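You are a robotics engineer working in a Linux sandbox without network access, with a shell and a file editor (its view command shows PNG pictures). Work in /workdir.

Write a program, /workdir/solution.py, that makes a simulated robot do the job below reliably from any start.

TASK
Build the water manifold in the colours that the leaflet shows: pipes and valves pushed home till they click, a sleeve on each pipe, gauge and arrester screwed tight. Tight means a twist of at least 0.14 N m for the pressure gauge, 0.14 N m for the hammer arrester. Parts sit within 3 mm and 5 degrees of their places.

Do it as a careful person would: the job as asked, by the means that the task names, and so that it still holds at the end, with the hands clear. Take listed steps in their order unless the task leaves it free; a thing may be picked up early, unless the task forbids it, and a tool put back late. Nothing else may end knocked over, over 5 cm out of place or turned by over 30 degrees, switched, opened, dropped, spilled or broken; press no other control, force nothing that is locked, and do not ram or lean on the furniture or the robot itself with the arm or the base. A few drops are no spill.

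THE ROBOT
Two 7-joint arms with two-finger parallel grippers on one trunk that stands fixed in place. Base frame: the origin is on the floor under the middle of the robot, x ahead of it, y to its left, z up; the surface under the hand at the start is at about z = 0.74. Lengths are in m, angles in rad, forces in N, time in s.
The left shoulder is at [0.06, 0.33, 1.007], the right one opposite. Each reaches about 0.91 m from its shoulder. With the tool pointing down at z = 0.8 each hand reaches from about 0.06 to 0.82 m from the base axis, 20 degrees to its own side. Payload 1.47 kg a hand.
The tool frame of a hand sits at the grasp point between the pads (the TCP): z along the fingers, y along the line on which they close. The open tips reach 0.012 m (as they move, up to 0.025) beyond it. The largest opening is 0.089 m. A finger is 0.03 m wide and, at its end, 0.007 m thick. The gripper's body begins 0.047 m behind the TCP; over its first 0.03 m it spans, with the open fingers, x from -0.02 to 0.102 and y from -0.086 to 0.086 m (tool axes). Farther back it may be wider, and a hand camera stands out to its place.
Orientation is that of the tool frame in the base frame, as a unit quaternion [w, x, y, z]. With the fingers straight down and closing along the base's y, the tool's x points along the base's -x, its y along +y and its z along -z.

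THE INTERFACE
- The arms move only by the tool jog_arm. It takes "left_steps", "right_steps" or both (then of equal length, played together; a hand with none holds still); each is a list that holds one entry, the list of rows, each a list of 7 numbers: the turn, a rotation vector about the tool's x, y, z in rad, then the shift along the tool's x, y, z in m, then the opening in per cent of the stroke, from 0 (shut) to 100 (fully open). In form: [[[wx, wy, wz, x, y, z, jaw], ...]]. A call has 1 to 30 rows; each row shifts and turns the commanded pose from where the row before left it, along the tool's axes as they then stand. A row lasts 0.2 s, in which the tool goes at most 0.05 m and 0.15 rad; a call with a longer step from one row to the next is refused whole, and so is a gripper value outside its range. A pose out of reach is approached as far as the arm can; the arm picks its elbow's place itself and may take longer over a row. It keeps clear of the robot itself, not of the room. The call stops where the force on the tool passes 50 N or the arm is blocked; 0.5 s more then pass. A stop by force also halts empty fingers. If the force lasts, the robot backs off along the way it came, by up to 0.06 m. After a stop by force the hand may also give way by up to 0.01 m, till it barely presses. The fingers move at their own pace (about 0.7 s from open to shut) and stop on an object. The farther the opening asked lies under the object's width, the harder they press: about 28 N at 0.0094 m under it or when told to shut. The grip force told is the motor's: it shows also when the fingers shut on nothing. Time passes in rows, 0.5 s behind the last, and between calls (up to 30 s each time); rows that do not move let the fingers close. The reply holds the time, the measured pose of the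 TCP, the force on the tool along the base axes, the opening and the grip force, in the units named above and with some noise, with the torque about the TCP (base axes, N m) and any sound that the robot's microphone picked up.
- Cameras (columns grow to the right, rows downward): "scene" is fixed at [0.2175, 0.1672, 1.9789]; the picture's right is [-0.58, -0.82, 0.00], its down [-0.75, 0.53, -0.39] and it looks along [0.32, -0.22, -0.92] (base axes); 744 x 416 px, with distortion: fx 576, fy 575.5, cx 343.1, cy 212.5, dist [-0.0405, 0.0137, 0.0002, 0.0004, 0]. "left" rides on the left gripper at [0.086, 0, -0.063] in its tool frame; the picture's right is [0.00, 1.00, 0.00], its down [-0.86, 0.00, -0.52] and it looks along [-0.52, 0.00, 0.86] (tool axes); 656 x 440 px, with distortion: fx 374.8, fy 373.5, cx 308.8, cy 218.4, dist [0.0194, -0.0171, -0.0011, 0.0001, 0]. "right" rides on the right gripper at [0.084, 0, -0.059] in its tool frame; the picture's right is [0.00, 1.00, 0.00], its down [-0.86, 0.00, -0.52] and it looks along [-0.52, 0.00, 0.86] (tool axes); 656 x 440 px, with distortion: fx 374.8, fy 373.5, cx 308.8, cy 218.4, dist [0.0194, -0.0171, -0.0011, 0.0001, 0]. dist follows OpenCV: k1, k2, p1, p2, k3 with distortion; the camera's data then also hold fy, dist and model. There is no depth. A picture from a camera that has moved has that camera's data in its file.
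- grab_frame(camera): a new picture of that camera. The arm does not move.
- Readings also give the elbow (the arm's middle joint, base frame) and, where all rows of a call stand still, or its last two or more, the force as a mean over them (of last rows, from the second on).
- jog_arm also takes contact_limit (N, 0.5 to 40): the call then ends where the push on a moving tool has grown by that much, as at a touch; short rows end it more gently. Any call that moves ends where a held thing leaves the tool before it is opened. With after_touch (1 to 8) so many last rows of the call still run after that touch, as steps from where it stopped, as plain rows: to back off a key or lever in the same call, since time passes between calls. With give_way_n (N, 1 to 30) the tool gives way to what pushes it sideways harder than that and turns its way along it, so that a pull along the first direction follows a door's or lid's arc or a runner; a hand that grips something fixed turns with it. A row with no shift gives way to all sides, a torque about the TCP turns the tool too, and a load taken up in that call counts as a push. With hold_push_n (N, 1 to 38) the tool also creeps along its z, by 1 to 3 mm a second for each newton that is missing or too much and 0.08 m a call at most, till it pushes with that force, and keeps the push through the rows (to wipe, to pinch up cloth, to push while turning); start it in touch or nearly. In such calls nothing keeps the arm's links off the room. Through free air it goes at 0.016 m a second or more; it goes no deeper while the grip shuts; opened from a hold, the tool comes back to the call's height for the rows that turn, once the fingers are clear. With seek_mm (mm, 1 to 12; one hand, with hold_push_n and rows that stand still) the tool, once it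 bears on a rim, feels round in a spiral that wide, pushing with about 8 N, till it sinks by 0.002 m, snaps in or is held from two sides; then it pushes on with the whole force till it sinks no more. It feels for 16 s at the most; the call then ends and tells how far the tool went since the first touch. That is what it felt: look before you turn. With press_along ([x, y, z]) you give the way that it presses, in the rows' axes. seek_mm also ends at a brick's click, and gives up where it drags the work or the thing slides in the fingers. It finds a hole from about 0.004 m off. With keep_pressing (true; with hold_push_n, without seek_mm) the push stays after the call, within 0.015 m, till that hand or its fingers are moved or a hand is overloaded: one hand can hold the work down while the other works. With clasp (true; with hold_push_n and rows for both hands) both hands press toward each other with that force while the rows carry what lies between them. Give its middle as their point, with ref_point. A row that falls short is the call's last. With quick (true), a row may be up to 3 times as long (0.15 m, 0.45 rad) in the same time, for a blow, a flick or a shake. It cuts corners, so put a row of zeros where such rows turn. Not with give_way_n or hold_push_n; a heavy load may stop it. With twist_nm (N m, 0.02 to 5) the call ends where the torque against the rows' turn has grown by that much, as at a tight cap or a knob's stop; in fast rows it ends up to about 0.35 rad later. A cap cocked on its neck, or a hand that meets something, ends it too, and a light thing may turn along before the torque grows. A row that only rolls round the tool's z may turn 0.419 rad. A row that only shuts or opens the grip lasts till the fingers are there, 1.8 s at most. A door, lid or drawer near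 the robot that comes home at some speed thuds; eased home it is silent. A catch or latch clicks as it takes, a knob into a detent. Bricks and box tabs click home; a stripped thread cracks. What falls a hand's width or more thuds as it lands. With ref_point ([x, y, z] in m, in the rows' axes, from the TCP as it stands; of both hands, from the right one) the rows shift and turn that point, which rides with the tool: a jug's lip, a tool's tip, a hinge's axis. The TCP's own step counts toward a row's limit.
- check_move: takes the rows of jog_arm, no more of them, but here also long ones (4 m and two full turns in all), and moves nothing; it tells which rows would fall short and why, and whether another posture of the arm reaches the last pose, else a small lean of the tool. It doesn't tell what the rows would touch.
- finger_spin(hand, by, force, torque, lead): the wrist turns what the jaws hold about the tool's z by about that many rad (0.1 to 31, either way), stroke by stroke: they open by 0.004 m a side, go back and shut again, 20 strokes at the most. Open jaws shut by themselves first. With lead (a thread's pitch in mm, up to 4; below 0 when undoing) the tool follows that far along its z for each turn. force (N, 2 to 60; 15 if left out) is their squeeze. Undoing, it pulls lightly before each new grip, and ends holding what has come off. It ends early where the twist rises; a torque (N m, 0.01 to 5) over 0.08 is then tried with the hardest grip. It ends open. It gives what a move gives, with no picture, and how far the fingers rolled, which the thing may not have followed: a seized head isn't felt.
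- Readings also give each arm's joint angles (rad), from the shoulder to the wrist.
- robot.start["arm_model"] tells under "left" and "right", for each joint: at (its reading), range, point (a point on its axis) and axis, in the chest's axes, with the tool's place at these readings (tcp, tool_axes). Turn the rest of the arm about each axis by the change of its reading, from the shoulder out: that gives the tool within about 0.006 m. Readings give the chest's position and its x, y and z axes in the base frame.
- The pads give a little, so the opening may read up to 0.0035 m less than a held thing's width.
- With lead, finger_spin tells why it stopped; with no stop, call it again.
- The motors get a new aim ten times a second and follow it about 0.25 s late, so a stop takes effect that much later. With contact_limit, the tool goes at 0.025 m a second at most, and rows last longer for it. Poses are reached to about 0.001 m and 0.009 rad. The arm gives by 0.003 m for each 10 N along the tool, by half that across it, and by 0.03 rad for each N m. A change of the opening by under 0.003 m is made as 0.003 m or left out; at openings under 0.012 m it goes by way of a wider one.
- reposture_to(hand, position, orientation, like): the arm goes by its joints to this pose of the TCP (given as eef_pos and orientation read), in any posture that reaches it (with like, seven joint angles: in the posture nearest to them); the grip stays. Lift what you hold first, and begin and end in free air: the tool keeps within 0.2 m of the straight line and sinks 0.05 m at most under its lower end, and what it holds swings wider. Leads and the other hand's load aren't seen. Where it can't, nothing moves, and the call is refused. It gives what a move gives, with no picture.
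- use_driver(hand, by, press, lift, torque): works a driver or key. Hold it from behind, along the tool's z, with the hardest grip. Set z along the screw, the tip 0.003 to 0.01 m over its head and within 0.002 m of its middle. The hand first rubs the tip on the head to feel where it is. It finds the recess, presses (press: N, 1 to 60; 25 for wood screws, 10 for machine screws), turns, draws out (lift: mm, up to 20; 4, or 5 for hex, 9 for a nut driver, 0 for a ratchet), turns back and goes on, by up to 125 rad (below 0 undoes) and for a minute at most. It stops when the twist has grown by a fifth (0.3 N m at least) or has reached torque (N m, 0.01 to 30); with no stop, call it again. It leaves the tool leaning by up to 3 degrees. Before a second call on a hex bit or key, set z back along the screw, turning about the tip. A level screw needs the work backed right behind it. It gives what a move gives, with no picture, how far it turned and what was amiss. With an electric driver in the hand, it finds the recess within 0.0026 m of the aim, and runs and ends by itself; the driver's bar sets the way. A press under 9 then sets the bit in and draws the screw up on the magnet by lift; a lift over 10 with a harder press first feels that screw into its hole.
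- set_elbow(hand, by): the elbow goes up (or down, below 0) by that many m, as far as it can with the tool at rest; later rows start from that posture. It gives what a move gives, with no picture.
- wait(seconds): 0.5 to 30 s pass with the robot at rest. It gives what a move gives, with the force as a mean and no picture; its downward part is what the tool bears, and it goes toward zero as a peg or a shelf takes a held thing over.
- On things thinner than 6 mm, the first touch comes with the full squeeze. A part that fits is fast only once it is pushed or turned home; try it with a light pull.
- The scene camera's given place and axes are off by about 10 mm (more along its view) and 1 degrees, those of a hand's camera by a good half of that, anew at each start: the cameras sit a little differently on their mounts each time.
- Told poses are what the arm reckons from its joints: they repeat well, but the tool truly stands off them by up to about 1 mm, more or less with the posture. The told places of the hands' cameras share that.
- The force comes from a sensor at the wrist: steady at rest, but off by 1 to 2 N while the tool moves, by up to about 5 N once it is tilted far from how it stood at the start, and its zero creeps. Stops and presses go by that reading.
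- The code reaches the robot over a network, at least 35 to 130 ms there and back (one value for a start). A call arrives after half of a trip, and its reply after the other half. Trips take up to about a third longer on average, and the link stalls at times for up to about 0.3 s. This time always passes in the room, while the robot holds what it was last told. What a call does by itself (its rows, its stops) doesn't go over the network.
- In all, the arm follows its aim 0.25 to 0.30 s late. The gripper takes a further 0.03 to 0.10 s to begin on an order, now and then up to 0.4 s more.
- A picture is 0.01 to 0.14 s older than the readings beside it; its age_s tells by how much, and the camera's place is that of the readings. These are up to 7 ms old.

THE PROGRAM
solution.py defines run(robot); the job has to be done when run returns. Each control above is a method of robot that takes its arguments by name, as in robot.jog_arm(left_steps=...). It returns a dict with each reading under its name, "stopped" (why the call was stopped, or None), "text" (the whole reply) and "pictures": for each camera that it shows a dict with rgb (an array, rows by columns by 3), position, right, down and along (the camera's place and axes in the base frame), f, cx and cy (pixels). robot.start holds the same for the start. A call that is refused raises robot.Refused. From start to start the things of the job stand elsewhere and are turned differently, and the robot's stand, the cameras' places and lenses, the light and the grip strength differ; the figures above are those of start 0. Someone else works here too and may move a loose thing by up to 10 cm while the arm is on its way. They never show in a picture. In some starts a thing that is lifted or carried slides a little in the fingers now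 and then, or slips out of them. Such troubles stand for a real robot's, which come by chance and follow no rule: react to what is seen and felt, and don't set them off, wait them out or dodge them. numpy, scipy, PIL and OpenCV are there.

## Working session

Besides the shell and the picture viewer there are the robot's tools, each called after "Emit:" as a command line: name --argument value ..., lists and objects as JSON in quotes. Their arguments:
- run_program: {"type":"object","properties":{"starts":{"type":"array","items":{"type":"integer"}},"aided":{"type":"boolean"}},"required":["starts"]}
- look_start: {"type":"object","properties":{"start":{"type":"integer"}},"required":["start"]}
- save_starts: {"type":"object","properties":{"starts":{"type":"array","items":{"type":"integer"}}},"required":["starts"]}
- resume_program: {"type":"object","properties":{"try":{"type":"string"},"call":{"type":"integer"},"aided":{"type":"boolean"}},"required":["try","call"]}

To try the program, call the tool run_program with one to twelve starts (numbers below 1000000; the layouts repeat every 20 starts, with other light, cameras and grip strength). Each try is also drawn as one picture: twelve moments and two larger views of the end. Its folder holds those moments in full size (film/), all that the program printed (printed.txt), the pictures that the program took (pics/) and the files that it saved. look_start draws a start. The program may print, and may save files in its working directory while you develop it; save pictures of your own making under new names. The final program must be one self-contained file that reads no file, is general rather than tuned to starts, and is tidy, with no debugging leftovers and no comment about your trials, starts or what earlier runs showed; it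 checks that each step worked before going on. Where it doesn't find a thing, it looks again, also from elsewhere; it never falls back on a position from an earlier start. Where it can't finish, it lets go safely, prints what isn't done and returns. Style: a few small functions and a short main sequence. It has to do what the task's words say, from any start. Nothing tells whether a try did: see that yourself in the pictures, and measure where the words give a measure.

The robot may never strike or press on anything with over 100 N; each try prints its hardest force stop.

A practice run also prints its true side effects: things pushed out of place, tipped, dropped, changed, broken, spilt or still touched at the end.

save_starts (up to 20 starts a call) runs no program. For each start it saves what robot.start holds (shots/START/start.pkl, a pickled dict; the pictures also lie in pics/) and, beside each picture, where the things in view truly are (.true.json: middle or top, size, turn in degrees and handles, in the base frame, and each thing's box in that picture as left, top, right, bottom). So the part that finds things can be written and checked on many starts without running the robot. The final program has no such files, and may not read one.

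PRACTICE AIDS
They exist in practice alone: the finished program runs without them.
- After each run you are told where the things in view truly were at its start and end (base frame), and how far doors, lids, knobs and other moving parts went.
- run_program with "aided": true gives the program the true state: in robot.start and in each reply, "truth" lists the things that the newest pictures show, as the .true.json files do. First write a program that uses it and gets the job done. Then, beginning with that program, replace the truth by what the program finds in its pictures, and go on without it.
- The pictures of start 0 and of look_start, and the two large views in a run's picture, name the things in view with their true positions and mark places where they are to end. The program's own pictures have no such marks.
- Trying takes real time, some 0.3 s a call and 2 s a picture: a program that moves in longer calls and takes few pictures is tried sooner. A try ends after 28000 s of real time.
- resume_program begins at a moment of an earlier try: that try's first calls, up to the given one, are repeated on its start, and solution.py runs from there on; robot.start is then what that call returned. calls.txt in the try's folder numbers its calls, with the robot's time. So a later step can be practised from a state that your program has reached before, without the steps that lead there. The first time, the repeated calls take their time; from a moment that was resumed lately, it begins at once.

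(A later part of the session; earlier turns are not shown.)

```bash
cd /workdir; cat src/f_fit.py src/g_things.py
```

```text
# ---------------------------------------------------------------- fitting shapes to pictures

DICE = np.random.default_rng(0)


def nudged(poses, steps):
    """Poses shifted and turned about their own origins, along the base axes."""
    result = frame(turn=steps[..., 3:]) @ poses
    result[..., :3, 3] = poses[..., :3, 3] + steps[..., :3]
    return result


def support(shape, poses, pictures, count=400):
    """For each pose: the pixels that agree with the pictures less those that don't, and all that show it."""
    rows, materials = shape.skin
    some = np.flatnonzero((materials != MATERIALS.index("any")) & shape.shown.any(0))
    stride = max(1, len(some) / count)
    some = some[np.int32(np.arange(0, len(some) - 0.5, stride))]
    points, normals, shown = rows[some, :3], rows[some, 3:6], shape.shown[:, some] * stride
    placed, (gain, seen) = carry(poses, points), np.zeros((2, len(poses)))
    for picture in pictures:
        near = np.flatnonzero(np.all(np.abs(picture.project(poses[:, :3, 3])[0] - picture.lens[:2, 2]) < 520, axis=1))
        eyes = ((picture.camera[:3, 3] - poses[near, None, :3, 3]) @ poses[near, :3, :3])[:, 0]
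        pixels, depths = picture.project(placed[near])
        v, u = picture.index(pixels)
        facing = np.maximum(0, eyes @ normals.T - (points * normals).sum(1)) * (depths < picture.depth[v, u] + 0.003)
        areas = shown[np.argmax(eyes @ shape.SIGHTS.T, axis=1)] * facing * 0.14 / np.maximum(depths, 0.03) ** 3
        gain[near] += (areas * picture.evidence[materials[some], v, u]).sum(1) / 100
        seen[near] += areas.sum(1)
    return gain, seen


def search(shape, poses, pictures, play):
    """The best pose near any of those given; the rows of `play` are the likely shifts and turns."""
    poses = poses[np.argsort(-support(shape, poses, pictures, 120)[0])]
    for keep, scale in ((24, 1), (12, 0.7), (6, 0.5), (3, 0.3), (2, 0.2), (1, 0.1)):
        poses = poses[:keep]
        steps = DICE.normal(size=(len(poses), 240 // max(len(poses), 2), 6)) @ play * scale
        steps[:, 0] = 0
        tried = nudged(poses[:, None], steps)
        gains = support(shape, tried.reshape(-1, 4, 4), pictures)[0].reshape(tried.shape[:2])
        poses = tried[np.arange(len(poses)), gains.argmax(1)][np.argsort(-gains.max(1))]
    return poses[0]


def edge_offsets(shape, pose, picture, span):
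    """Points of the outline, their normals in the picture, how far along these (px) an edge shows, and how clearly."""
    points, ways, materials = shape.outline((np.linalg.inv(pose) @ picture.camera)[:3, 3])
    pixels, depths = picture.project(carry(pose, points))
    run = picture.project(carry(pose, points + 1e-4 * ways))[0] - pixels
    normals = unit(run[:, ::-1] * (1, -1))
    reach = np.clip(span * picture.lens[0, 0] / np.median(depths), 1.2, 12)
    steps = np.arange(-np.ceil(reach) - 3, np.ceil(reach) + 3.1, 0.5)
    lines = np.float32(pixels[:, None] + steps[:, None] * normals[:, None])
    colours = cv2.remap(np.float32(picture.rgb), lines, None, cv2.INTER_LINEAR) / picture.arm.bench_colour
    change = np.linalg.norm(colours[:, 4:] - colours[:, :-4], axis=2)
    v, u = picture.index(lines)
    own = picture.evidence[materials[:, None], v, u]
    fits = 0.6 + 0.004 * np.maximum(own[:, 8:], own[:, :-8])
    before, peak, after = change[:, 1:-3], change[:, 2:-2], change[:, 3:-1]
    worth = (peak > before) * (peak >= after) * np.sqrt(peak) * fits * np.exp(-(steps[4:-4] / reach) ** 2)
    best = np.arange(len(points)), worth.argmax(1)
    offsets = steps[4:-4][best[1]] + 0.25 * ((after - before) / np.maximum(2 * peak - before - after, 1e-6))[best]
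    free = (depths < picture.depth[v, u][:, np.abs(steps) <= 3].min(1) + 0.004) & (worth[best] > 0.1)
    clarity = np.minimum(worth[best] / 0.5, 1) ** 2 * np.linalg.norm(run, axis=1) * depths / 0.0375
    return points, normals, offsets, clarity * free


def polish(shape, pose, pictures, play, spans=(0.003, 0.002, 0.001, 0.001)):
    """Moves the pose, as far as `play` lets it, till the shape's outline lies on the pictures' edges."""
    step = np.zeros(6)
    for span in spans:
        now = nudged(pose, step @ play)
        probes = nudged(pose, (step + 0.01 * np.eye(6)) @ play)
        rates, offsets, weights = [], [], []
        for picture in pictures:
            points, normals, offset, clarity = edge_offsets(shape, now, picture, span)
            moved = picture.project(carry(probes, points))[0] - picture.project(carry(now, points))[0]
            rates, offsets, weights = rates + [100 * (moved * normals).sum(2).T], offsets + [offset], weights + [clarity]
        rates, offsets, weights = np.vstack(rates), np.concatenate(offsets), np.concatenate(weights)
        change = np.zeros(6)
        for scale in (400 * span, 0.8, 0.5):
            weighted = rates.T * weights * 0.2 / (1 + ((offsets - rates @ change) / (0.3 + scale)) ** 2)
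            change = np.linalg.solve(weighted @ rates + np.eye(6), weighted @ offsets - step)
        step += change
    return nudged(pose, step @ play)


def agreement(shape, pose, poses, pictures):
    """For poses near `pose`: the share of the outline that runs along edges of the pictures."""
    total, length = np.zeros(len(poses)), 0.5
    for picture in pictures:
        points, ways, _ = shape.outline((np.linalg.inv(pose) @ picture.camera)[:3, 3])
        pixels, depths = picture.project(carry(pose, points))
        free = depths < picture.depth[picture.index(pixels)] + 0.004
        run = (picture.project(carry(pose, points + 1e-4 * ways))[0] - pixels)[free] @ (1, 1j)
        slopes = picture.slopes[picture.index(picture.project(carry(poses, points[free]))[0])]
        total -= (slopes @ (np.conj(run) ** 2 / (np.abs(run) + 1e-9))).real
        length += np.abs(run).sum()
    return total / length


def settle(shape, pose, pictures, play):
    """The pose within the play whose outline the pictures bear out best, and how well they do."""
    steps = np.zeros((1, 6))
    for scale, count in ((1.3, 1500), (0.4, 500), (0.15, 300)):
        steps = np.vstack([steps, DICE.choice(steps, count) + scale * DICE.normal(size=(count, 6)) * play.any(1)])
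        worth = agreement(shape, pose, nudged(pose, steps @ play), pictures) - 0.015 * (steps ** 2).sum(1)
        steps = steps[np.argsort(-worth)[:8]]
    pose = polish(shape, nudged(pose, steps[0] @ play), pictures, 0.5 * play, spans=(0.0007, 0.0005))
    return pose, agreement(shape, pose, pose[None], pictures)[0]


# ---------------------------------------------------------------- things on the bench

CELL, CORNER, CELLS = 0.0015, np.array([0.15, -0.81]), (700, 1080)
SLIDING = np.diag([0.004, 0.004, 0, 0, 0, 0.12])
OVER = frame(turn=(np.pi, 0, 0))
LOOSE = np.diag([0.004, 0.004, 0.004, 0.2, 0.2, 0.2])


def cells(points):
    index = np.int32(np.clip((points[..., :2] - CORNER) / CELL + 0.5, 0, np.subtract(CELLS, 1)))
    return index[..., 0], index[..., 1]


def on_bench(points):
    return (points[..., 0] > 0.28) & (points[..., 0] < 1.02) & (np.abs(points[..., 1]) < 0.66)


@cache
def shape_of(kind, colour):
    return KINDS[kind][0](colour)


class Thing:
    """A thing of the job and its pose, as far as that is known."""

    def __init__(self, kind, colour=None, pose=None):
        self.kind, self.colour, self.shape = kind, colour, shape_of(kind, colour)
        self.key = MATERIALS.index(colour or KINDS[kind][1])
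        self.rests = np.array([frame(turn=(tilt * RAD, 0, 0)) @ frame(turn=roll * RAD * UP) for tilt, roll in KINDS[kind][2]])
        self.pose, self.drawn = pose, None
        self.home, self.socket, self.needs, self.fitted = None, None, None, False

    def __str__(self):
        return f"{self.colour or ''} {self.kind}".strip()

    def is_due(self):
        """Whether the part that has to be there before it is fitted."""
        return self.socket is not None and (self.needs is None or self.needs.fitted)

    @property
    def top(self):
        """The point of its upper side over its middle."""
        back = np.linalg.inv(self.pose)
        return self.pose[:3, 3] + UP * (1 - min(prism.entry(back[:3, 2], -back[:3, 2]) for prism in self.shape.prisms))

    def patches(self):
        """The heights of its upper side, piece by piece, as windows of the bench's grid."""
        if self.drawn is None or self.drawn[0] is not self.pose:
            back, patches = np.linalg.inv(self.pose), []
            for prism in self.shape.prisms:
                rows, columns = cells(carry(self.pose, np.vstack([prism.low, prism.high])))
                window = np.s_[rows.min():rows.max() + 1, columns.min():columns.max() + 1]
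                sky = np.dstack([np.mgrid[window].transpose(1, 2, 0) * CELL + CORNER, 2 + 0 * np.mgrid[window][0]])
                patches.append((window, 2 - prism.entry(carry(back, sky), -back[:3, 2])))
            self.drawn = self.pose, patches
        return self.drawn[1]

    def match(self, pictures):
        """How well the pictures bear out its pose, from -1 to 1; 0 where they don't show it."""
        gain, seen = support(self.shape, self.pose[None], pictures)
        return gain[0] / (seen[0] + 0.1 * self.shape.shown[:, self.shape.skin[1] == self.key].sum(1).mean())

    def refine(self, pose, pictures, play):
        """Takes on the best pose near the one given; tells how well the edges and colours bear it out."""
        ways_up = [pose] + [pose @ OVER] * (self.kind == "valve")
        self.pose = search(self.shape, np.array(ways_up), pictures, play)
        showing = [picture for picture in pictures if self.match([picture]) > 0.05]
        if showing:
            self.pose = polish(self.shape, self.pose, showing, play)
        colours = self.match(pictures)
        return (agreement(self.shape, self.pose, self.pose[None], pictures)[0] + colours / 2) * (colours > 0.15)


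def relief(things):
    """A map of heights over the bench."""
    heights = np.full(CELLS, TABLE, np.float32)
    for thing in things:
        for window, patch in thing.patches() if thing.pose is not None else ():
            heights[window] = np.maximum(heights[window], patch)
    return heights


def guesses(thing, pictures, floor, tumble, count=6000):
    """Poses on the floor that put the thing's telling material where some picture shows that material."""
    sightings = []
    for picture in pictures:
        v, u = np.nonzero((picture.evidence[thing.key] > 50) & (picture.depth > 0.13))
        spots = picture.on_plane(np.column_stack([u, v]), TABLE + 0.02)
        sightings += [np.hstack([spots, picture.camera[:3, 3] - spots])[on_bench(spots)]]
    spots, ways = np.split(DICE.choice(np.vstack([*sightings, np.ones(6)]), count), 2, axis=1)
    yaws = DICE.uniform(-1, 1, count) * (0.5 if thing.kind == "leaflet" else np.pi)
    poses = frame(turn=along(2, yaws)) @ DICE.choice(thing.rests, count) @ frame(turn=DICE.normal(0, tumble, (count, 3)))
    skin, materials = thing.shape.skin
    marks = carry(poses, DICE.choice(skin[materials == thing.key, :3], (count, 1)))[:, 0]
    lowest = carry(poses, thing.shape.corners[::3])[..., 2].min(1)
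    level = TABLE + (DICE.uniform(0, 0.07, count) if tumble else DICE.choice([0, 0, 0.012, 0.03], count))
    sunk = 0.022 * (thing.kind == "pipe") * (level > TABLE + 0.02) * (poses[:, 2, 2] > 0.999)
    poses[:, :3, 3] = spots - marks + ways * ((level - sunk - lowest + marks[:, 2] - spots[:, 2]) / ways[:, 2])[:, None]
    if tumble:
        points = carry(poses, skin[::len(skin) // 60, :3])
        borne = np.abs((points[..., 2] - floor[cells(points)]).min(1)) < 0.008
    else:
        borne = np.abs(floor[cells(poses[:, :3, 3])] - level) < 0.002
    return poses[borne & on_bench(poses[:, :3, 3])]


def locate(thing, pictures, others):
    """Finds the thing among what the others don't account for; its pose is None where that fails."""
    def best_of(poses, play):
        if not len(poses):
            return 0, np.eye(4)
        return thing.refine(search(thing.shape, poses, pictures, play), pictures, play), thing.pose

    def distances(poses, pose):
        return np.linalg.norm(poses[:, :3, 3] - pose[:3, 3], axis=1)

    for picture, other in itertools.product(pictures, others):
        picture.account_for(other)
    floor = relief([other for other in others if other.kind in ("board", "rack")])
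    resting = guesses(thing, pictures, floor, 0)
    resting = np.vstack([resting, [seat(thing, FITS[thing.kind][2])]]) if thing.is_due() else resting
    small = thing.kind in FITS
    poses, finds = np.vstack([resting, guesses(thing, pictures, floor, 0.5)]) if small else resting, [(0.55, None)]
    while len(finds) < 6 and finds[-1][0] < 0.85:
        likeness, pose = best_of(poses, LOOSE if small else 3 * SLIDING)
        level = best_of(resting[distances(resting, pose) < 0.025], SLIDING) if small else best_of(pose[None], SLIDING)
        finds.append(level if level[0] > likeness - 0.08 else (likeness, pose))
        poses = poses[distances(poses, pose) > 0.04]
    thing.pose = max(finds, key=lambda find: find[0])[1]
    if thing.pose is not None and not small:
        thing.pose = settle(thing.shape, thing.pose, pictures, np.diag([0.006, 0.006, 0, 0, 0, 0.02]))[0]
```

```bash
cd /workdir; cat src/h_room.py src/i_plan.py
```

```text
# ---------------------------------------------------------------- room for the hand

# Balls that cover the hand (x, y, z, radius) and points on the fingers (x, outward, behind the tip).
PALM = np.array([*[(x, y, -55, 13) for x in (-12, 12) for y in (-40, -20, 0, 20, 40)], (0, -30, -80, 32), (0, 30, -80, 32),
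                 (0, -15, -112, 46), (0, 15, -112, 46), (0, 0, -155, 50), (0, 0, -200, 50), (0, 0, -250, 55),
                 (90, 0, -78, 32), (60, 0, -115, 22)]) / 1000
FINGERS = np.array([(x, side * out, back, 1) for side in (1, -1) for x in (-15, -7.5, 0, 7.5, 15) for out, back in
                    ((0.01, 0), (7.5, 0), (7.5, 7), (0.01, 14), (14, 14), (14, 27), (24, 40), (45, 55), (45, 70))]) / 1000
SLANT = 1.4


def hand_balls(tools, openings, widths):
    """The hand at many poses; the finger tips are taken as far out as they get when they close to the widths."""
    balls = np.tile(np.vstack([FINGERS, PALM]), (len(tools), 1, 1))
    balls[:, :len(FINGERS), 1] += np.sign(FINGERS[:, 1]) * np.reshape(openings, (-1, 1)) / 2
    balls[:, :len(FINGERS), 2] = finger_reach(np.reshape(widths, (-1, 1))) - FINGERS[:, 2]
    balls[..., :3] = carry(tools, balls[..., :3])
    return balls


def forearm_balls(arm, joints):
    points = arm.chain.forward(joints)[1]
    centres = points[:, 5:6] + np.array([[0], [0.25], [0.5], [0.75]]) * (points[:, 3:4] - points[:, 5:6])
    return np.dstack([centres, np.full(centres.shape[:2], 0.072)])


class Room:
    """The free room over the bench, from maps of the greatest height within growing distances."""
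    REACHES = np.array([0, 1, 2, 3, 4, 6, 8, 11, 15, 20, 26, 34, 44, 56, 66])

    def __init__(self, things, clutter=0.0):
        heights, layers = np.maximum(relief(things), np.float32(TABLE + clutter)), []
        heights[heights < TABLE + 1e-4] = 0
        for reach in range(self.REACHES[-1] + 1):
            layers += [heights] * (reach in self.REACHES)
            heights = cv2.dilate(heights, cv2.getStructuringElement((cv2.MORPH_CROSS, cv2.MORPH_RECT)[reach % 2], (3, 3)))
        self.layers, self.inner = np.dstack(layers), np.float32([0, *(self.REACHES[:-1] + 0.5) * CELL])

    def distance(self, points):
        """How far points are from the things; below 0 inside them."""
        above = np.float32(points[..., 2:3]) - self.layers[cells(points)]
        outside = np.sqrt((np.maximum(0, above) ** 2 + self.inner ** 2).min(-1))
        return np.minimum(outside, self.REACHES[-1] * CELL) + np.minimum(0, above[..., 0])

    def slack(self, arm, balls):
        """How far each set of balls stays from the things, the wall, the arm's own foot and the other arm at rest."""
        foot = np.linalg.norm(np.maximum(balls[..., :3] - arm.chain.points[1], (-9, -9, 0)), axis=-1) - 0.08
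        other = np.maximum(arm.side * balls[..., 1] + 0.36, balls[..., 0] - 0.52)
        return (np.min([self.distance(balls), 1.05 - balls[..., 0], foot, other], axis=0) - balls[..., 3]).min(-1)

    def leeway(self, arm, joints):
        """The slack of the whole arm with what it holds, in many postures; the bench is given a wider berth."""
        tools = arm.chain.forward(joints)[0]
        balls = [hand_balls(tools, arm.opening if arm.held else STROKE, 0.02), forearm_balls(arm, joints)]
        if arm.held:
            skin = arm.held.shape.skin[0]
            points = carry(tools @ np.linalg.inv(arm.grip), skin[::len(skin) // 80, :3])
            balls.append(np.dstack([points, np.zeros(points.shape[:2])]))
        balls = np.hstack(balls)
        return np.minimum(self.slack(arm, balls), ((balls[..., 2] - balls[..., 3]).min(1) - TABLE) / 4)

    def rate(self, arm, tools, openings, widths):
        """For each pose of the tool: how awkward it is (infinite if it can't be taken), and the posture."""
        costs, joints = np.full(len(tools), np.inf), np.zeros((len(tools), 7))
        wrists = tools[:, :3, 3] - 0.25 * tools[:, :3, 2]
        some = np.flatnonzero((tools[:, 2, 2] < -0.3) & (np.linalg.norm(wrists - arm.chain.points[0], axis=1) < 0.75))
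        balls = hand_balls(tools[some], *(np.broadcast_to(size, len(tools))[some] for size in (openings, widths)))
        slack = np.where((balls[..., 2] - balls[..., 3]).min(1) > TABLE, self.slack(arm, balls), -1)
        some, slack = some[slack > 0], slack[slack > 0]
        if len(some):
            joints[some], strain = arm.chain.solve(tools[some])
            slack = np.minimum(slack, self.slack(arm, forearm_balls(arm, joints[some])))
            lifts = arm.chain.follow(arm.chain.lift(tools[some], 0.06, SLANT), joints[some], rounds=12)[1]
            costs[some] = np.where(lifts & (slack > 0), strain + 2.5 * np.exp(-np.abs(slack) / 0.004), np.inf)
        return costs, joints

    def spots(self, near, count=5):
        """Free places on the front of the bench, apart from each other."""
        grid = np.array([(x, y, TABLE) for x in np.arange(0.39, 0.66, 0.015) for y in np.arange(-0.45, 0.46, 0.015)])
        free = self.distance(grid)
        worth = np.where(free > 0.045, free - 0.05 * np.abs(grid[:, 1] - near) - 0.15 * np.abs(grid[:, 0] - 0.43), -np.inf)
        spots = []
        while len(spots) < count and np.isfinite(worth.max()):
            spots.append(grid[worth.argmax()])
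            worth[np.linalg.norm(grid - spots[-1], axis=1) < 0.08] = -np.inf
        return np.reshape(spots, (-1, 3))


def overhead(arm, room, tool, joints, least):
    """The lowest pose over the tool's where the hand is free, and its posture; straight over it where the arm reaches."""
    heights = least + np.arange(0, 0.2, 0.01)
    tools = np.vstack([arm.chain.lift(tool, heights, slant) for slant in (0, SLANT)])
    postures, reached = arm.chain.follow(tools, np.tile(joints, (len(tools), 1)))
    best = np.argmax(np.where(reached & (postures[:, 3] > 0.5), np.minimum(room.leeway(arm, postures), 0.014), -1))
    return tools[best], postures[best]


def rise(arm, room, least=0.0):
    arm.move(overhead(arm, room, arm.pose, arm.joints, least)[0], 0.015)


def between(a, b, step):
    return np.linspace(a, b, int(np.ceil(np.abs(b - a).max() / step + 1e-6)) + 1)[1:]


def find_way(arm, room, goal):
    """Postures that lead to the goal on a short way that keeps clear of everything."""
    lifts, stops = np.array([0.04, 0.08, 0.14, 0.22]), [goal, arm.joints, arm.rest]
    for posture in (goal, arm.joints, (goal + arm.joints) / 2):
        tools = arm.chain.lift(arm.chain.forward(posture[None])[0], lifts, SLANT / 2)
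        stops += [*arm.chain.follow(tools, np.tile(posture, (len(lifts), 1)))[0]]
    costs, leeways = np.linalg.norm(np.array(stops)[:, None] - stops, axis=2) + 0.15, {}
    while True:
        onward, way = dijkstra(costs, indices=0, return_predecessors=True)[1], [1]
        while way[-1]:
            way.append(onward[way[-1]])
        if leeways.keys() >= set(itertools.pairwise(way)):
            break
        for a, b in set(itertools.pairwise(way)) - leeways.keys():
            leeways[a, b] = room.leeway(arm, between(stops[a], stops[b], 0.02))
            costs[b, a] += 0.02 * np.exp((0.018 - leeways[a, b]) / 0.004).sum()
    needed = min(0.006, room.leeway(arm, arm.joints[None])[0] - 0.001)
    if min(leeways[leg].min() for leg in itertools.pairwise(way)) < needed:
        raise Setback("there is no free way")
    return [stops[stop] for stop in way]


def travel(arm, room, goal):
    for leg in itertools.pairwise(find_way(arm, room, goal)):
        for posture in between(*leg, 1.2):
            arm.repose(posture)


def hover(arm, room, tool, joints, least):
    travel(arm, room, overhead(arm, room, tool, joints, least)[1])


# ---------------------------------------------------------------- choosing grasps and moves

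# Where along its axis a part may be taken (mm): the best place standing, the best lying, and others.
HEIGHTS = {"pipe": (20, 0, -20), "sleeve": (0, 0), "valve": (12, 0, 27), "gauge": (0, 0, -20),
           "arrester": (32, 5, -12, -42)}
LEANS = np.array([0, 10, -10, 20, -20, 30, -30, 45, -45, 60, -60]) * RAD
RELEASE = 0.01

Grasps = namedtuple("Grasps", "grip width opening cost style")
Move = namedtuple("Move", "cost arm grip width opening pick put place final")


def standing(thing, pose):
    return pose[2, 2] > 0.97 or (thing.kind == "sleeve" and pose[2, 2] < -0.97)


def spans(thing, grips, margin):
    """Where, along the closing line, the part begins and ends between the pads; and how far it reaches back."""
    points = carry(np.linalg.inv(grips), thing.shape.skin[0][::3, :3])
    inside = (np.abs(points[..., 0]) < 0.015 + margin) & (points[..., 2] < 0.024 + margin)
    return (np.where(inside, points[..., 1], 1).min(1), np.where(inside, points[..., 1], -1).max(1),
            np.where(np.abs(points[..., 0]) < 0.025, points[..., 2], 0).min(1))


def grasps(thing, pose):
    """Ways to close the fingers, on a level line, across the part's axis."""
    heights, on_end = np.array(HEIGHTS[thing.kind]) / 1000, abs(pose[2, 2]) > 0.97
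    round_ = on_end and thing.kind != "valve"
    offsets = np.arange(0, 360, 15) if round_ else (0, 20, -20, 90, 160, 180, 200, 270) if on_end else (0, 180, 90, 270)
    yaw, lean, height, depth = (grid.ravel() for grid in np.meshgrid(
        np.array(offsets) * RAD, LEANS, np.unique(heights), (0.016,) if standing(thing, pose) else (0.016, 0.023)))
    pads = carry(pose, along(2, height))
    tools = leaning(heading(pose[:3, 0 if on_end else 2]) + yaw, lean, pads) @ frame(along(2, -depth))
    floor = carry(pose, thing.shape.corners)[:, 2].min()
    lift = np.maximum(0, max(floor, TABLE) + 0.0018 - (tools[:, 2, 3] - 0.0246 * np.cos(lean) - 0.015 * np.abs(np.sin(lean))))
    grips = np.linalg.inv(pose) @ raised(tools, lift)
    (low, high, back), (firm_low, firm_high, _) = spans(thing, grips, 0.002), spans(thing, grips, -0.001)
    grips, widths = grips @ frame(along(1, (low + high) / 2)), high - low
    grips = grips @ frame(along(2, 0.0246 - finger_reach(np.clip(widths, 0, STROKE))))
    best = heights[0] * np.sign(pose[2, 2]) if standing(thing, pose) else heights[1]
    costs = 12 * np.abs(height - best) + 40 * (depth - 0.016) + 15 * lift + 0.4 * lean ** 2
    styles = np.unique(np.column_stack([yaw * (not round_), lean, height, depth]), axis=0, return_inverse=True)[1].ravel()
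    endwise = np.abs(grips[:, 2, 1]) > 0.5
    costs += endwise * (0.5 + 2 * np.abs(lean))
    keep = (back > -0.04) & (widths > 0) & (widths < np.minimum(firm_high - firm_low + 0.004, 0.073)) & ~(endwise & (height != 0))
    return Grasps(np.tile(grips[keep], (2, 1, 1)), np.tile(widths[keep], 2), np.add.outer((0.016, 0.007), widths[keep]).ravel(),
                  np.add.outer((0, 0.8), costs[keep]).ravel(), np.tile(styles[keep], 2))


class Planner:
    """Finds the moves that bring one part from where it is into its socket."""

    def __init__(self, arms, thing, room, whim=0.0):
        self.arms, self.thing, self.room, self.whim = arms, thing, room, whim

    def picks(self, pose):
        """For each arm, the best grasp of each style that it can take, and the postures for them."""
        options = grasps(self.thing, pose)
        for arm in self.arms:
            costs, joints = self.room.rate(arm, pose @ options.grip, options.opening, options.width)
            costs += options.cost + self.whim * DICE.random(len(costs))
            order = np.argsort(costs)[:np.isfinite(costs).sum()]
            best = order[np.unique(options.style[order], return_index=True)[1]]
            yield arm, Grasps(*(column[best] for column in options._replace(cost=costs))), joints[best]

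    def ease_of_taking(self, pose):
        return min(options.cost.min(initial=np.inf) for _, options, _ in self.picks(pose))

    def put_aside(self, arm):
        """The best move that puts what the arm holds on the bench."""
        picks = [(arm, Grasps(arm.grip[None], *np.array([[arm.opening], [arm.opening], [0], [0]])), arm.joints[None])]
        move = min((self.best_move(picks, partial(places_for, spot), False) for spot in self.room.spots(arm.pose[1, 3], 8)
                    for places_for in (self.stood_at, self.laid_at)), key=lambda move: move.cost)
        if np.isinf(move.cost):
            raise Setback("there is no place to put it")
        return move

    def best_move(self, picks, places_for, final):
        """The cheapest pair of a grasp and one of the places that `places_for` gives for it."""
        best = Move(np.inf, *[None] * 8)
        for arm, options, joints in picks:
            places, extra = places_for(options.grip)
            some = np.argsort(options.cost + extra)[:min(20, np.isfinite(extra).sum())]
            if len(some):
                places = np.broadcast_to(places, (len(extra), *places.shape[-3:]))[some]
                widths = np.repeat(options.width[some], places.shape[1])
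                costs, puts = self.room.rate(arm, (places @ options.grip[some, None]).reshape(-1, 4, 4), widths + RELEASE, widths)
                costs += np.repeat((options.cost + extra)[some], places.shape[1]) + self.whim * DICE.random(len(costs))
                k = costs.argmin()
                g = some[k // places.shape[1]]
                if costs[k] < best.cost:
                    best = Move(costs[k], arm, options.grip[g], options.width[g], options.opening[g], joints[g], puts[k],
                                places.reshape(-1, 4, 4)[k], final)
        return best

    def upright(self, place, grips, yaws):
        """The part standing at a place, turned by the yaws; how far the tool leans there."""
        flip = (grips[:, 2, 2] > 0) * (self.thing.kind == "sleeve")
        places = (place @ frame(turn=along(2, yaws))) @ frame(turn=along(0, np.pi * flip))[:, None]
        return places, np.arccos(np.clip(-(places[:, 0] @ grips)[:, 2, 2], -1, 1))

    def in_socket(self, grips):
        kind = self.thing.kind
        places, lean = self.upright(seat(self.thing, FITS[kind][1]), grips, np.arange(0, 1 if kind == "valve" else 360, 20) * RAD)
        extra = np.where(lean < (2 if kind in SCREWED else 47) * RAD, 2.5 * lean ** 2, np.inf)
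        if kind == "valve":
            extra += np.where(np.abs(grips[:, 1, 1]) > 0.9, 0.25 * (grips[:, 0, 0] > 0), np.inf)
        return places, extra

    def stood_at(self, spot, grips):
        place = frame(spot - self.thing.shape.corners[:, 2].min() * UP)
        places, lean = self.upright(place, grips, np.arange(0, 360, 30) * RAD)
        return places, np.where(lean < 68 * RAD, 0.3 * lean ** 2, np.inf)

    def laid_at(self, spot, grips):
        """The part lying at a spot with the fingers closing on a level line."""
        up = unit(grips[:, :3, 2] * (-1, -1, 0) + 1e-6 * grips[:, :3, 0] * (1, 1, 0))
        lying = frame(turn=turn_of(np.stack([np.broadcast_to(UP, up.shape), np.cross(up, UP), up], 1)))
        lying = raised(lying, -carry(lying, self.thing.shape.corners)[..., 2].min(1))
        return frame(spot, along(2, np.arange(0, 360, 45) * RAD)) @ lying[:, None], np.zeros(len(grips))

    def plan(self, pose, stops=2, may_fit=True):
        """The first move of the best way, with at most so many stops on the bench; its cost is that of the whole way."""
        picks = list(self.picks(pose))
        best = self.best_move(picks if may_fit else [], self.in_socket, True)
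        for places_for, further in ((self.stood_at, 0), (self.laid_at, 1))[:stops]:
            if best.cost > 2.5 + 3 * further:
                spots = self.room.spots(self.thing.socket.pose[1, 3])
                moves = sorted((self.best_move(picks, partial(places_for, spot), False) for spot in spots), key=lambda move: move.cost)
                for move in moves[:3]:
                    if move.cost + 1.5 < best.cost:
                        total = move.cost + 1.2 + self.plan(move.place, further).cost
                        best = move._replace(cost=total) if total < best.cost else best
        return best


def seat(thing, height):
    """The part's pose over its socket, with its middle so high over the bench."""
    place = thing.home.copy()
    place[:3, 3] = *thing.socket.pose[:2, 3], TABLE + height
    return place
```

```bash
cd /workdir; cat src/j_skills.py src/k_job.py
```

```text
# ---------------------------------------------------------------- handling one part

LIKELY = 0.42


def look_around(arm, things):
    """A new picture in which the things are accounted for."""
    picture = arm.look()
    for thing in things:
        picture.account_for(thing)
    return picture


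def confirm(arm, thing, others, trust=0.0):
    """Looks whether a loose part is where it is thought to be; tells by how much its pose had to be changed."""
    picture, before = look_around(arm, others), thing.pose
    turn = 0.15 * (thing.kind == "valve") if abs(before[2, 2]) > 0.97 else 0.05
    ways_up = [before, before @ OVER] if thing.kind == "pipe" and before[2, 3] < TABLE + 0.05 else [before]
    play = np.diag([0.003, 0.003, 0, 0, 0, turn])
    pose, likeness = max((settle(thing.shape, pose, [picture], play) for pose in ways_up), key=lambda fit: fit[1])
    if likeness < LIKELY - trust:
        raise Setback("it is not where it was")
    thing.pose = pose if likeness > LIKELY else before
    return np.abs(carry(thing.pose, thing.shape.corners) - carry(before, thing.shape.corners)).max()


def measure_grip(arm, picture):
    """Sees how the part sits in the fingers, where it may have slid or swung; tells whether that could be made out."""
    thing, (x, y, z) = arm.held, picture.tool[:3, :3].T
    expected = picture.tool @ np.linalg.inv(arm.grip)
    lever = expected[:3, 3] - carry(picture.tool, along(2, [0.016]))[0]
    play = np.array([[*0.0015 * x, 0, 0, 0], [*0.0004 * y, 0, 0, 0], [*0.001 * z, 0, 0, 0],
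                     [*0.01 * np.cross(y, lever), *0.01 * y],
                     [0, 0, 0, *0.04 * (thing.kind == "valve") * expected[:3, 2]], np.zeros(6)])
    firm = settle(thing.shape, expected, [picture], play)
    slid = settle(thing.shape, expected, [picture], play * np.array([[3], [1], [4], [6], [3], [0]]))
    pose, likeness = slid if slid[1] > firm[1] + 0.1 else firm
    thing.pose = pose if likeness > LIKELY else expected
    arm.grip = np.linalg.inv(thing.pose) @ picture.tool
    picture.account_for(thing)
    return likeness > LIKELY


def take(thing, move, others, trust):
    """Looks at a part and lifts it, unless it lies otherwise than the move was planned for."""
    arm = move.arm
    arm.set_jaw(STROKE)
    planned = thing.pose
    hover(arm, Room([*others, thing]), planned @ move.grip, move.pick, 0.06)
    if confirm(arm, thing, others, trust) > 0.006:
        return False
    arm.jaw = move.opening
    arm.move(thing.pose @ np.linalg.inv(planned) @ arm.aim, pause=4)
    if not arm.feel_down(thing.pose @ move.grip, slowly=0):
        raise Setback("the fingers met something")
    arm.set_jaw(0)
    if not move.width - 0.005 < arm.opening < move.width + 0.004:
        arm.set_jaw(move.opening)
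        raise Setback("the fingers did not close on it")
    arm.held, arm.grip = thing, np.linalg.inv(thing.pose) @ arm.pose
    rise(arm, Room(others), 0.02)
    return True


def let_go(arm, others):
    thing, arm.held = arm.held, None
    thing.pose = arm.pose @ np.linalg.inv(arm.grip)
    arm.set_jaw(min(STROKE, arm.opening + RELEASE))
    rise(arm, Room([*others, thing]), 0.06)
    arm.set_jaw(STROKE)


def set_down(move, others):
    """Puts the held part on the bench."""
    arm, thing = move.arm, move.arm.held
    hover(arm, Room(others), move.place @ arm.grip, move.put, 0.015)
    measure_grip(arm, look_around(arm, others))
    arm.feel_down(raised(move.place @ arm.grip, -0.012), slowly=0.018)
    let_go(arm, others)
    thing.pose = frame((*thing.pose[:2, 3], move.place[2, 3]), turn_of(move.place))


def sight_socket(arm, posture, room, others):
    """Looks at the held part and, past it, at its socket."""
    thing = arm.held
    tool = seat(thing, FITS[thing.kind][0]) @ arm.grip
    hover(arm, room, frame(-0.03 * unit(tool[:3, 0] * (1, 1, 0))) @ tool, posture, 0.015)
    picture = look_around(arm, others)
    made_out = measure_grip(arm, picture)
    pose, likeness = settle(thing.socket.shape, thing.socket.pose, [picture], np.diag([0.0012, 0.0012, 0, 0, 0, 0]))
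    if likeness > LIKELY:
        thing.socket.pose = pose
    return made_out


def insert(move, others, trust):
    """Lowers the held part into its socket as far as it goes freely."""
    arm, thing, room = move.arm, move.arm.held, Room(others)
    mouth, bottom, _ = FITS[thing.kind]
    thing.home[:3, :3] = move.place[:3, :3]
    if not sight_socket(arm, move.put, room, others) and not trust:
        raise Setback("it sits badly in the fingers")
    tool = seat(thing, mouth) @ arm.grip
    inside = raised(tool, max(bottom - mouth, -0.008))
    hover(arm, room, tool, move.put, 0.012)
    arm.told = ""
    arm.feel_down(inside)
    if arm.pose[2, 3] > inside[2, 3] + 0.0025:
        arm.seek_hole()
    if arm.pose[2, 3] > inside[2, 3] + 0.0025:
        raise Setback("it does not go into its socket")
    arm.feel_down(raised(arm.aim, min(0, tool[2, 3] + bottom - mouth - arm.aim[2, 3])), slowly=0)


def screw_tight(arm):
    """Turns the held part in, stroke by stroke; tells whether it got tight."""
    thing, arm.held = arm.held, None
    for _ in range(4):
        arm.call("finger_spin", hand=arm.hand, by=31, lead=1.41, torque=0.22)
        if "rose to the torque" in arm.told or "shut on nothing" in arm.told:
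            break
    arm.aim, arm.jaw, arm.held = arm.pose, arm.opening, thing
    return "rose to the torque" in arm.told


def fit(move, others, trust):
    """Puts the held part into its socket and lets go. Pipes and valves then still have to be pressed home."""
    arm, thing = move.arm, move.arm.held
    insert(move, others, trust)
    tight = thing.kind in SCREWED and screw_tight(arm)
    let_go(arm, others)
    thing.pose = seat(thing, FITS[thing.kind][2])
    thing.fitted = tight or thing.kind == "sleeve" or "snap" in arm.told
    if thing.kind in SCREWED and not tight:
        raise Setback("it did not get tight")
    if not thing.fitted:
        confirm(arm, thing, others, trust)


def is_seated(thing):
    """Whether a part that is pushed on stands in its socket, a valve with its handle to the front."""
    askew = np.linalg.norm(turn_of(np.linalg.inv(thing.home) @ thing.pose)) * (thing.kind == "valve")
    return (thing.kind not in SCREWED and thing.is_due() and thing.pose[2, 2] > 0.97 and askew < 2.5 * RAD
            and gap(thing.pose, seat(thing, FITS[thing.kind][2])) < 0.006)


def pressing(arms, room, points):
    """The cost, arm, tool's pose and posture with which the shut finger tips best stand on each of the points."""
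    yaw, lean = (grid.ravel() for grid in np.meshgrid(np.arange(0, 360, 15) * RAD, np.array([0, 12, 24, -12]) * RAD))
    tips = frame(np.column_stack([0.015 * np.sign(lean), 0 * lean, 0 * lean - finger_reach(0)]))
    tools, choices = [leaning(yaw, lean, point) @ tips for point in points], []
    for arm in arms:
        costs, postures = zip(*(room.rate(arm, poses, 0, 0) for poses in tools))
        costs = np.max(costs, axis=0) + 10 * np.abs(lean) + 0.3 * np.linalg.norm(postures[0] - arm.joints, axis=1)
        choices += [(costs.min(), arm, tools[0][costs.argmin()], postures[0][costs.argmin()])]
    return min(choices, key=lambda choice: choice[0])


def touch(arm, room, tool, posture):
    """Sets the shut finger tips on a part; gives the pose from which they came down."""
    hover(arm, room, tool, posture, 0.02)
    above, arm.told = arm.aim, ""
    arm.set_jaw(0)
    if arm.feel_down(raised(tool, -0.005)) or gap(arm.pose, tool) > 0.006:
        raise Setback("the fingers did not meet its top")
    return above


def press_home(arm, room, tool, posture):
    above = touch(arm, room, tool, posture)
    arm.bear_down(42)
    arm.move(above, 0.01)
    if "snap" not in arm.told:
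        raise Setback("it did not click")


def draw_out(arm, room, tool, posture, shift):
    """Slides a part that can't be gripped over the bench, with the finger tips on top of it."""
    touch(arm, room, tool, posture)
    arm.bear_down(6)
    arm.move(frame(shift) @ arm.aim, 0.004, contact_limit=20)
    rise(arm, room, 0.06)


# ---------------------------------------------------------------- the leaflet

# In the leaflet's drawing of the finished manifold (half mm to the right and up): its left, right, lowest and
# highest corner, and the sleeves on each bar from the inlet end on.
CORNERS = np.array([(62, 68, 1), (261, 86, 1), (233, 36, 1), (124, 186, 1)])
SLEEVES = {"red": ((123, 135, 1), (153.5, 129, 1), (184, 123, 1)),
           "blue": ((107.5, 109, 1), (138.5, 103.5, 1), (169.5, 97.5, 1))}
HUES = {"red": -3, "orange": 17, "yellow": 45, "green": 130, "blue": 222}


def read_sleeves(picture, leaflet):
    """The colours of the sleeves on each bar, or None where the picture doesn't show the drawing well."""
    face = np.dstack(np.broadcast_arrays(*on_leaflet(*np.meshgrid(np.arange(-80, 80, 0.5), np.arange(-5, 110, 0.5)))))
    pixels = np.float32(picture.project(carry(leaflet.pose, face / 1000))[0])
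    sheet = cv2.remap(np.float32(picture.rgb) + 1, pixels, None, cv2.INTER_LINEAR, borderMode=cv2.BORDER_REPLICATE)
    sheet = cv2.cvtColor(np.float32(cv2.blur(sheet, (3, 3)) / np.percentile(sheet, 75, axis=(0, 1))), cv2.COLOR_RGB2HSV)
    ink = cv2.morphologyEx(np.uint8((sheet[..., 1] > 0.25) | (sheet[..., 2] < 0.55)), cv2.MORPH_OPEN, np.ones((3, 3)))
    blots = cv2.connectedComponents(ink)[1]
    drawing = np.argwhere(blots == blots[76, 160])[:, ::-1]
    corners = [drawing[np.argsort(drawing @ way)[-6:]].mean(0) for way in ((-1, -0.5), (1, 0.3), (0.3, -1), (0, 1))]
    warp, misses = np.linalg.lstsq(CORNERS, corners, rcond=None)[:2]
    if misses.sum() > 6 or np.abs(warp[:2] - np.eye(2)).max() > 0.12:
        return None

    def colour(spot):
        hue, saturation, _ = sheet[tuple(np.int32(np.round(spot @ warp))[::-1])]
        return min(HUES, key=lambda name: abs((hue - HUES[name] + 180) % 360 - 180)) if saturation > 0.18 else "white"

    return {bar: [colour(spot) for spot in spots] for bar, spots in SLEEVES.items()}


def list_parts(board, sleeves):
    """The parts in the leaflet's order, each with its socket and the part that has to be there before it."""
    def part(kind, colour, socket, needs=None):
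        thing = Thing(kind, colour)
        thing.home, thing.socket, thing.needs = board.pose.copy(), socket, needs
        return thing

    def on_board(kind, bar, y):
        return Thing(kind, bar if kind == "port" else None, board.pose @ frame((BARS[bar] / 1000, y / 1000, 0)))

    gauge = part("gauge", None, on_board("thread", "blue", THREAD))
    arrester = part("arrester", None, on_board("thread", "red", THREAD), gauge)
    pipes = [part("pipe", bar, on_board("port", bar, y)) for bar in BARS for y in PORTS]
    stubs = [Thing("pipe", pipe.colour, seat(pipe, FITS["pipe"][2])) for pipe in pipes]
    rings = [part("sleeve", *facts) for facts in zip(sleeves["red"] + sleeves["blue"], stubs, pipes)]
    valves = [part("valve", stub.colour, stub, ring) for stub, ring in zip(stubs, rings)]
    return [gauge, arrester, *pipes, *rings, *valves]


# ---------------------------------------------------------------- the job

# Views of the left half of the bench: the point looked at (x, y), the tool's yaw and lean (degrees).
VIEWS = np.array([(0.45, 0.38, 0, 25), (0.76, 0.38, 0, 38), (0.74, 0.10, -25, 45), (0.48, 0.08, -70, 31),
                  (0.52, 0.22, 40, 3), (0.66, 0.28, 20, 60)])
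PLAINEST_FIRST = ("board", "leaflet", "rack", "pipe", "gauge", "arrester", "valve", "sleeve")


def viewing(target, yaw, lean, distance):
    """The tool's poses from which its camera sees the target a little above the picture's middle."""
    return leaning(yaw, lean, target) @ frame((-0.086, 0, 0.063) - np.multiply.outer(distance, unit([-0.39, 0, 0.92])))


class Job:
    """The arms, what is known of the bench, and the steps of the job."""

    def __init__(self, robot):
        self.arms = [Arm(robot, hand) for hand in ("left", "right")]
        self.board, self.leaflet, self.rack = self.things = [Thing(kind) for kind in PLAINEST_FIRST[:3]]
        self.parts, self.pictures = [], []
        self.upset, self.setbacks = True, 0

    def others(self, *things):
        return [other for other in self.things + self.parts if other not in things and other.pose is not None]

    def room(self, *without):
        """The free room; till the parts are listed, they may stand anywhere."""
        return Room(self.others(*without), 0.0 if self.parts else 0.105)

    def park(self, but=None):
        for arm in self.arms:
            if arm is not but and np.abs(arm.joints - arm.rest).max() > 0.05:
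                travel(arm, self.room(arm.held), arm.rest)

    def photograph(self):
        """Takes pictures of the whole bench, each time from somewhat other places."""
        spread, self.pictures, room = bool(self.pictures) * np.array([0.04, 0.05, 25, 8]), [], self.room()
        for arm in self.arms:
            self.park(but=arm)
            arm.set_jaw(STROKE)
            x, y, yaw, lean = ((VIEWS + spread * DICE.uniform(-1, 1, VIEWS.shape)) * (1, arm.side, arm.side * RAD, RAD)).T
            postures, strain = arm.chain.solve(viewing(np.column_stack([x, y, 0 * x + TABLE]), yaw, lean, 0.42))
            own = []
            for posture in postures[np.isfinite(strain) & (room.leeway(arm, postures) > 0.015)]:
                travel(arm, room, posture)
                own.append(arm.look())
            if arm.bench_colour is None:
                calibrate(arm, own)
            self.pictures += own

    def seek(self, things):
        """Finds things in the newest pictures. Board, leaflet and rack are otherwise taken to be where they were."""
        things = sorted(things, key=lambda thing: (PLAINEST_FIRST.index(thing.kind), thing.colour == "white"))
        before = [thing.pose for thing in things]
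        for thing in things:
            thing.pose = None
        for thing, pose in zip(things, before):
            locate(thing, self.pictures, self.others(thing))
            if thing.pose is None and thing in self.things:
                thing.pose = pose

    def survey(self):
        """Seeks whatever is missing or is no longer where it was."""
        self.photograph()
        self.seek([thing for thing in self.things + self.parts
                   if thing.pose is None or (not thing.fitted and thing.match(self.pictures) < 0.1)])

    def read_leaflet(self):
        """Reads the sleeves' colours from close by, till two views agree."""
        target = carry(self.leaflet.pose, np.array([on_leaflet(0, 50)]) / 1000)[0]
        yaw, lean, distance = DICE.uniform((-0.5, 0.9, 0.22), (0.5, 1.15, 0.34), (60, 3)).T
        room, views, readings = self.room(), [], []
        for arm in self.arms:
            costs, postures = room.rate(arm, viewing(target, yaw, lean, distance), STROKE, STROKE)
            costs += 10 * distance + np.where(room.leeway(arm, postures) > 0.02, 0, np.inf)
            views += [(cost, arm, posture) for cost, posture in zip(costs, postures) if np.isfinite(cost)]
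        for _, arm, posture in sorted(views, key=lambda view: view[0])[:6]:
            self.park(but=arm)
            travel(arm, room, posture)
            reading = read_sleeves(arm.look(), self.leaflet)
            if reading and reading in readings:
                return reading
            readings.append(reading)
        self.leaflet.pose = None
        raise Setback("the leaflet could not be read")

    def take_stock(self):
        """Lists and finds the parts, and gives those that are alike to their sockets from left to right."""
        if any(thing.pose is None for thing in self.things):
            raise Setback("board, leaflet or rack not found")
        self.parts = list_parts(self.board, self.read_leaflet())
        self.seek(self.parts)
        for sort in {(part.kind, part.colour) for part in self.parts}:
            alike = [part for part in self.parts if (part.kind, part.colour) == sort and part.pose is not None]
            poses = sorted((part.pose for part in alike), key=lambda pose: pose[1, 3])
            for part, pose in zip(sorted(alike, key=lambda part: part.socket.pose[1, 3]), poses):
                part.pose = pose

    def planner(self, part, things):
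        return Planner(self.arms, part, Room(things), 0.3 * self.setbacks)

    def hemmed_in_later(self, part):
        """Whether the parts that are fitted before it will make it much harder to take."""
        earlier = self.parts[:self.parts.index(part)]
        fitted = [Thing(other.kind, other.colour, seat(other, FITS[other.kind][2])) for other in earlier]
        now, later = (self.planner(part, things).ease_of_taking(part.pose)
                      for things in (self.others(part), self.others(part, *earlier) + fitted))
        return later > min(now + 0.7, 2.5)

    def next_move(self, part, may_fit):
        """The next move for the part, or else one that takes a neighbour out of its way."""
        near = sorted((other for other in self.others() if other in self.parts and not other.fitted
                       and gap(other.pose, part.pose) < 0.13), key=lambda other: gap(other.pose, part.pose))
        for thing in near:
            move = self.planner(thing, self.others(thing)).plan(thing.pose, may_fit=may_fit and thing is part)
            if np.isfinite(move.cost):
                return thing, move
            if thing is part and np.isinf(self.planner(part, self.others(*near)).ease_of_taking(part.pose)):
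                break
        return part, None

    def slide_free(self, part):
        """Slides a part along itself to where a hand can take it."""
        planner, best = self.planner(part, self.others(part)), (np.inf,)
        for distance, turn in itertools.product((0.03, 0.06, 0.09, 0.12), np.arange(0, 360, 45) * RAD):
            shift = frame(turn=(heading(part.pose[:3, 2]) + turn) * UP)[:3, 0] * distance
            shifts = np.linspace(0, 1, 9)[:, None] * shift
            swept = planner.room.distance(carry(frame(shifts) @ part.pose, part.shape.skin[0][::5, :3])).min(1)
            if np.all(swept >= min(swept[0], 0)) and on_bench(part.top + 2 * shift):
                cost, *choice = pressing(self.arms, planner.room, part.top + shifts)
                cost += planner.ease_of_taking(frame(shift) @ part.pose) + 5 * distance + 3 * abs(np.sin(turn))
                best = min(best, (cost, *choice, shift), key=lambda option: option[0])
        if np.isinf(best[0]):
            raise Setback("no hand can take it")
        _, arm, tool, posture, shift = best
        self.park(but=arm)
        draw_out(arm, self.room(), tool, posture, shift)
        part.pose = None
        self.survey()

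    def carry_out(self, thing, move):
        """Takes a part and puts it into its socket or on the bench; tells whether it was taken."""
        others, trust = self.others(thing), 0.1 * (self.setbacks // 2)
        self.park(but=move.arm)
        if not take(thing, move, others, trust):
            return False
        if move.final:
            fit(move, others, trust)
        else:
            set_down(move, others)
            confirm(move.arm, thing, others, trust)
        return True

    def finish(self, part):
        """Makes a part that stands in its socket click home."""
        if part.kind != "sleeve":
            cost, arm, tool, posture = pressing(self.arms, self.room(part), [part.top])
            if np.isinf(cost):
                raise Setback("no hand can press it")
            self.park(but=arm)
            press_home(arm, self.room(), tool, posture)
        part.pose, part.fitted = seat(part, FITS[part.kind][2]), True

    def work_on(self, part, may_fit=True):
        """Fits a part, or only moves it to a free spot."""
        try:
            for _ in range(12):
                if part.pose is None:
                    raise Setback("it was not found")
                if is_seated(part):
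                    return self.finish(part)
                thing, move = self.next_move(part, may_fit)
                if move is None:
                    self.slide_free(part)
                elif self.carry_out(thing, move) and thing is part and (part.fitted or not may_fit):
                    return
            raise Setback("it takes too many moves")
        except Setback:
            part.pose = None
            raise

    def empty_hands(self):
        """Lifts the hands clear and puts down what they hold."""
        for arm in self.arms:
            others = self.others(arm.held)
            rise(arm, Room(others))
            if arm.held:
                set_down(self.planner(arm.held, others).put_aside(arm), others)

    def attempt(self, name, step, *arguments, tries=8):
        """Does a step; after each setback it empties the hands, looks at the whole bench and begins anew."""
        for self.setbacks in range(tries):
            try:
                if self.upset:
                    self.empty_hands()
                    self.survey()
                    self.upset = False
                return step(*arguments)
            except Setback as setback:
                self.upset = True
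                print(f"{name}: {setback}")

    def withdraw(self):
        self.upset = False
        self.attempt("withdrawing", lambda: (self.empty_hands(), self.park()), tries=3)


def run(robot):
    job = Job(robot)
    job.attempt("taking stock", job.take_stock)
    for part in job.parts:
        if part.pose is not None and job.hemmed_in_later(part):
            job.attempt(part, job.work_on, part, False, tries=3)
    for part in job.parts:
        if part.is_due():
            job.attempt(part, job.work_on, part)
    job.withdraw()
    missing = [str(part) for part in job.parts if not part.fitted] if job.parts else ["any part"]
    print("Not fitted: " + ", ".join(missing) if missing else "The manifold is built.")
```

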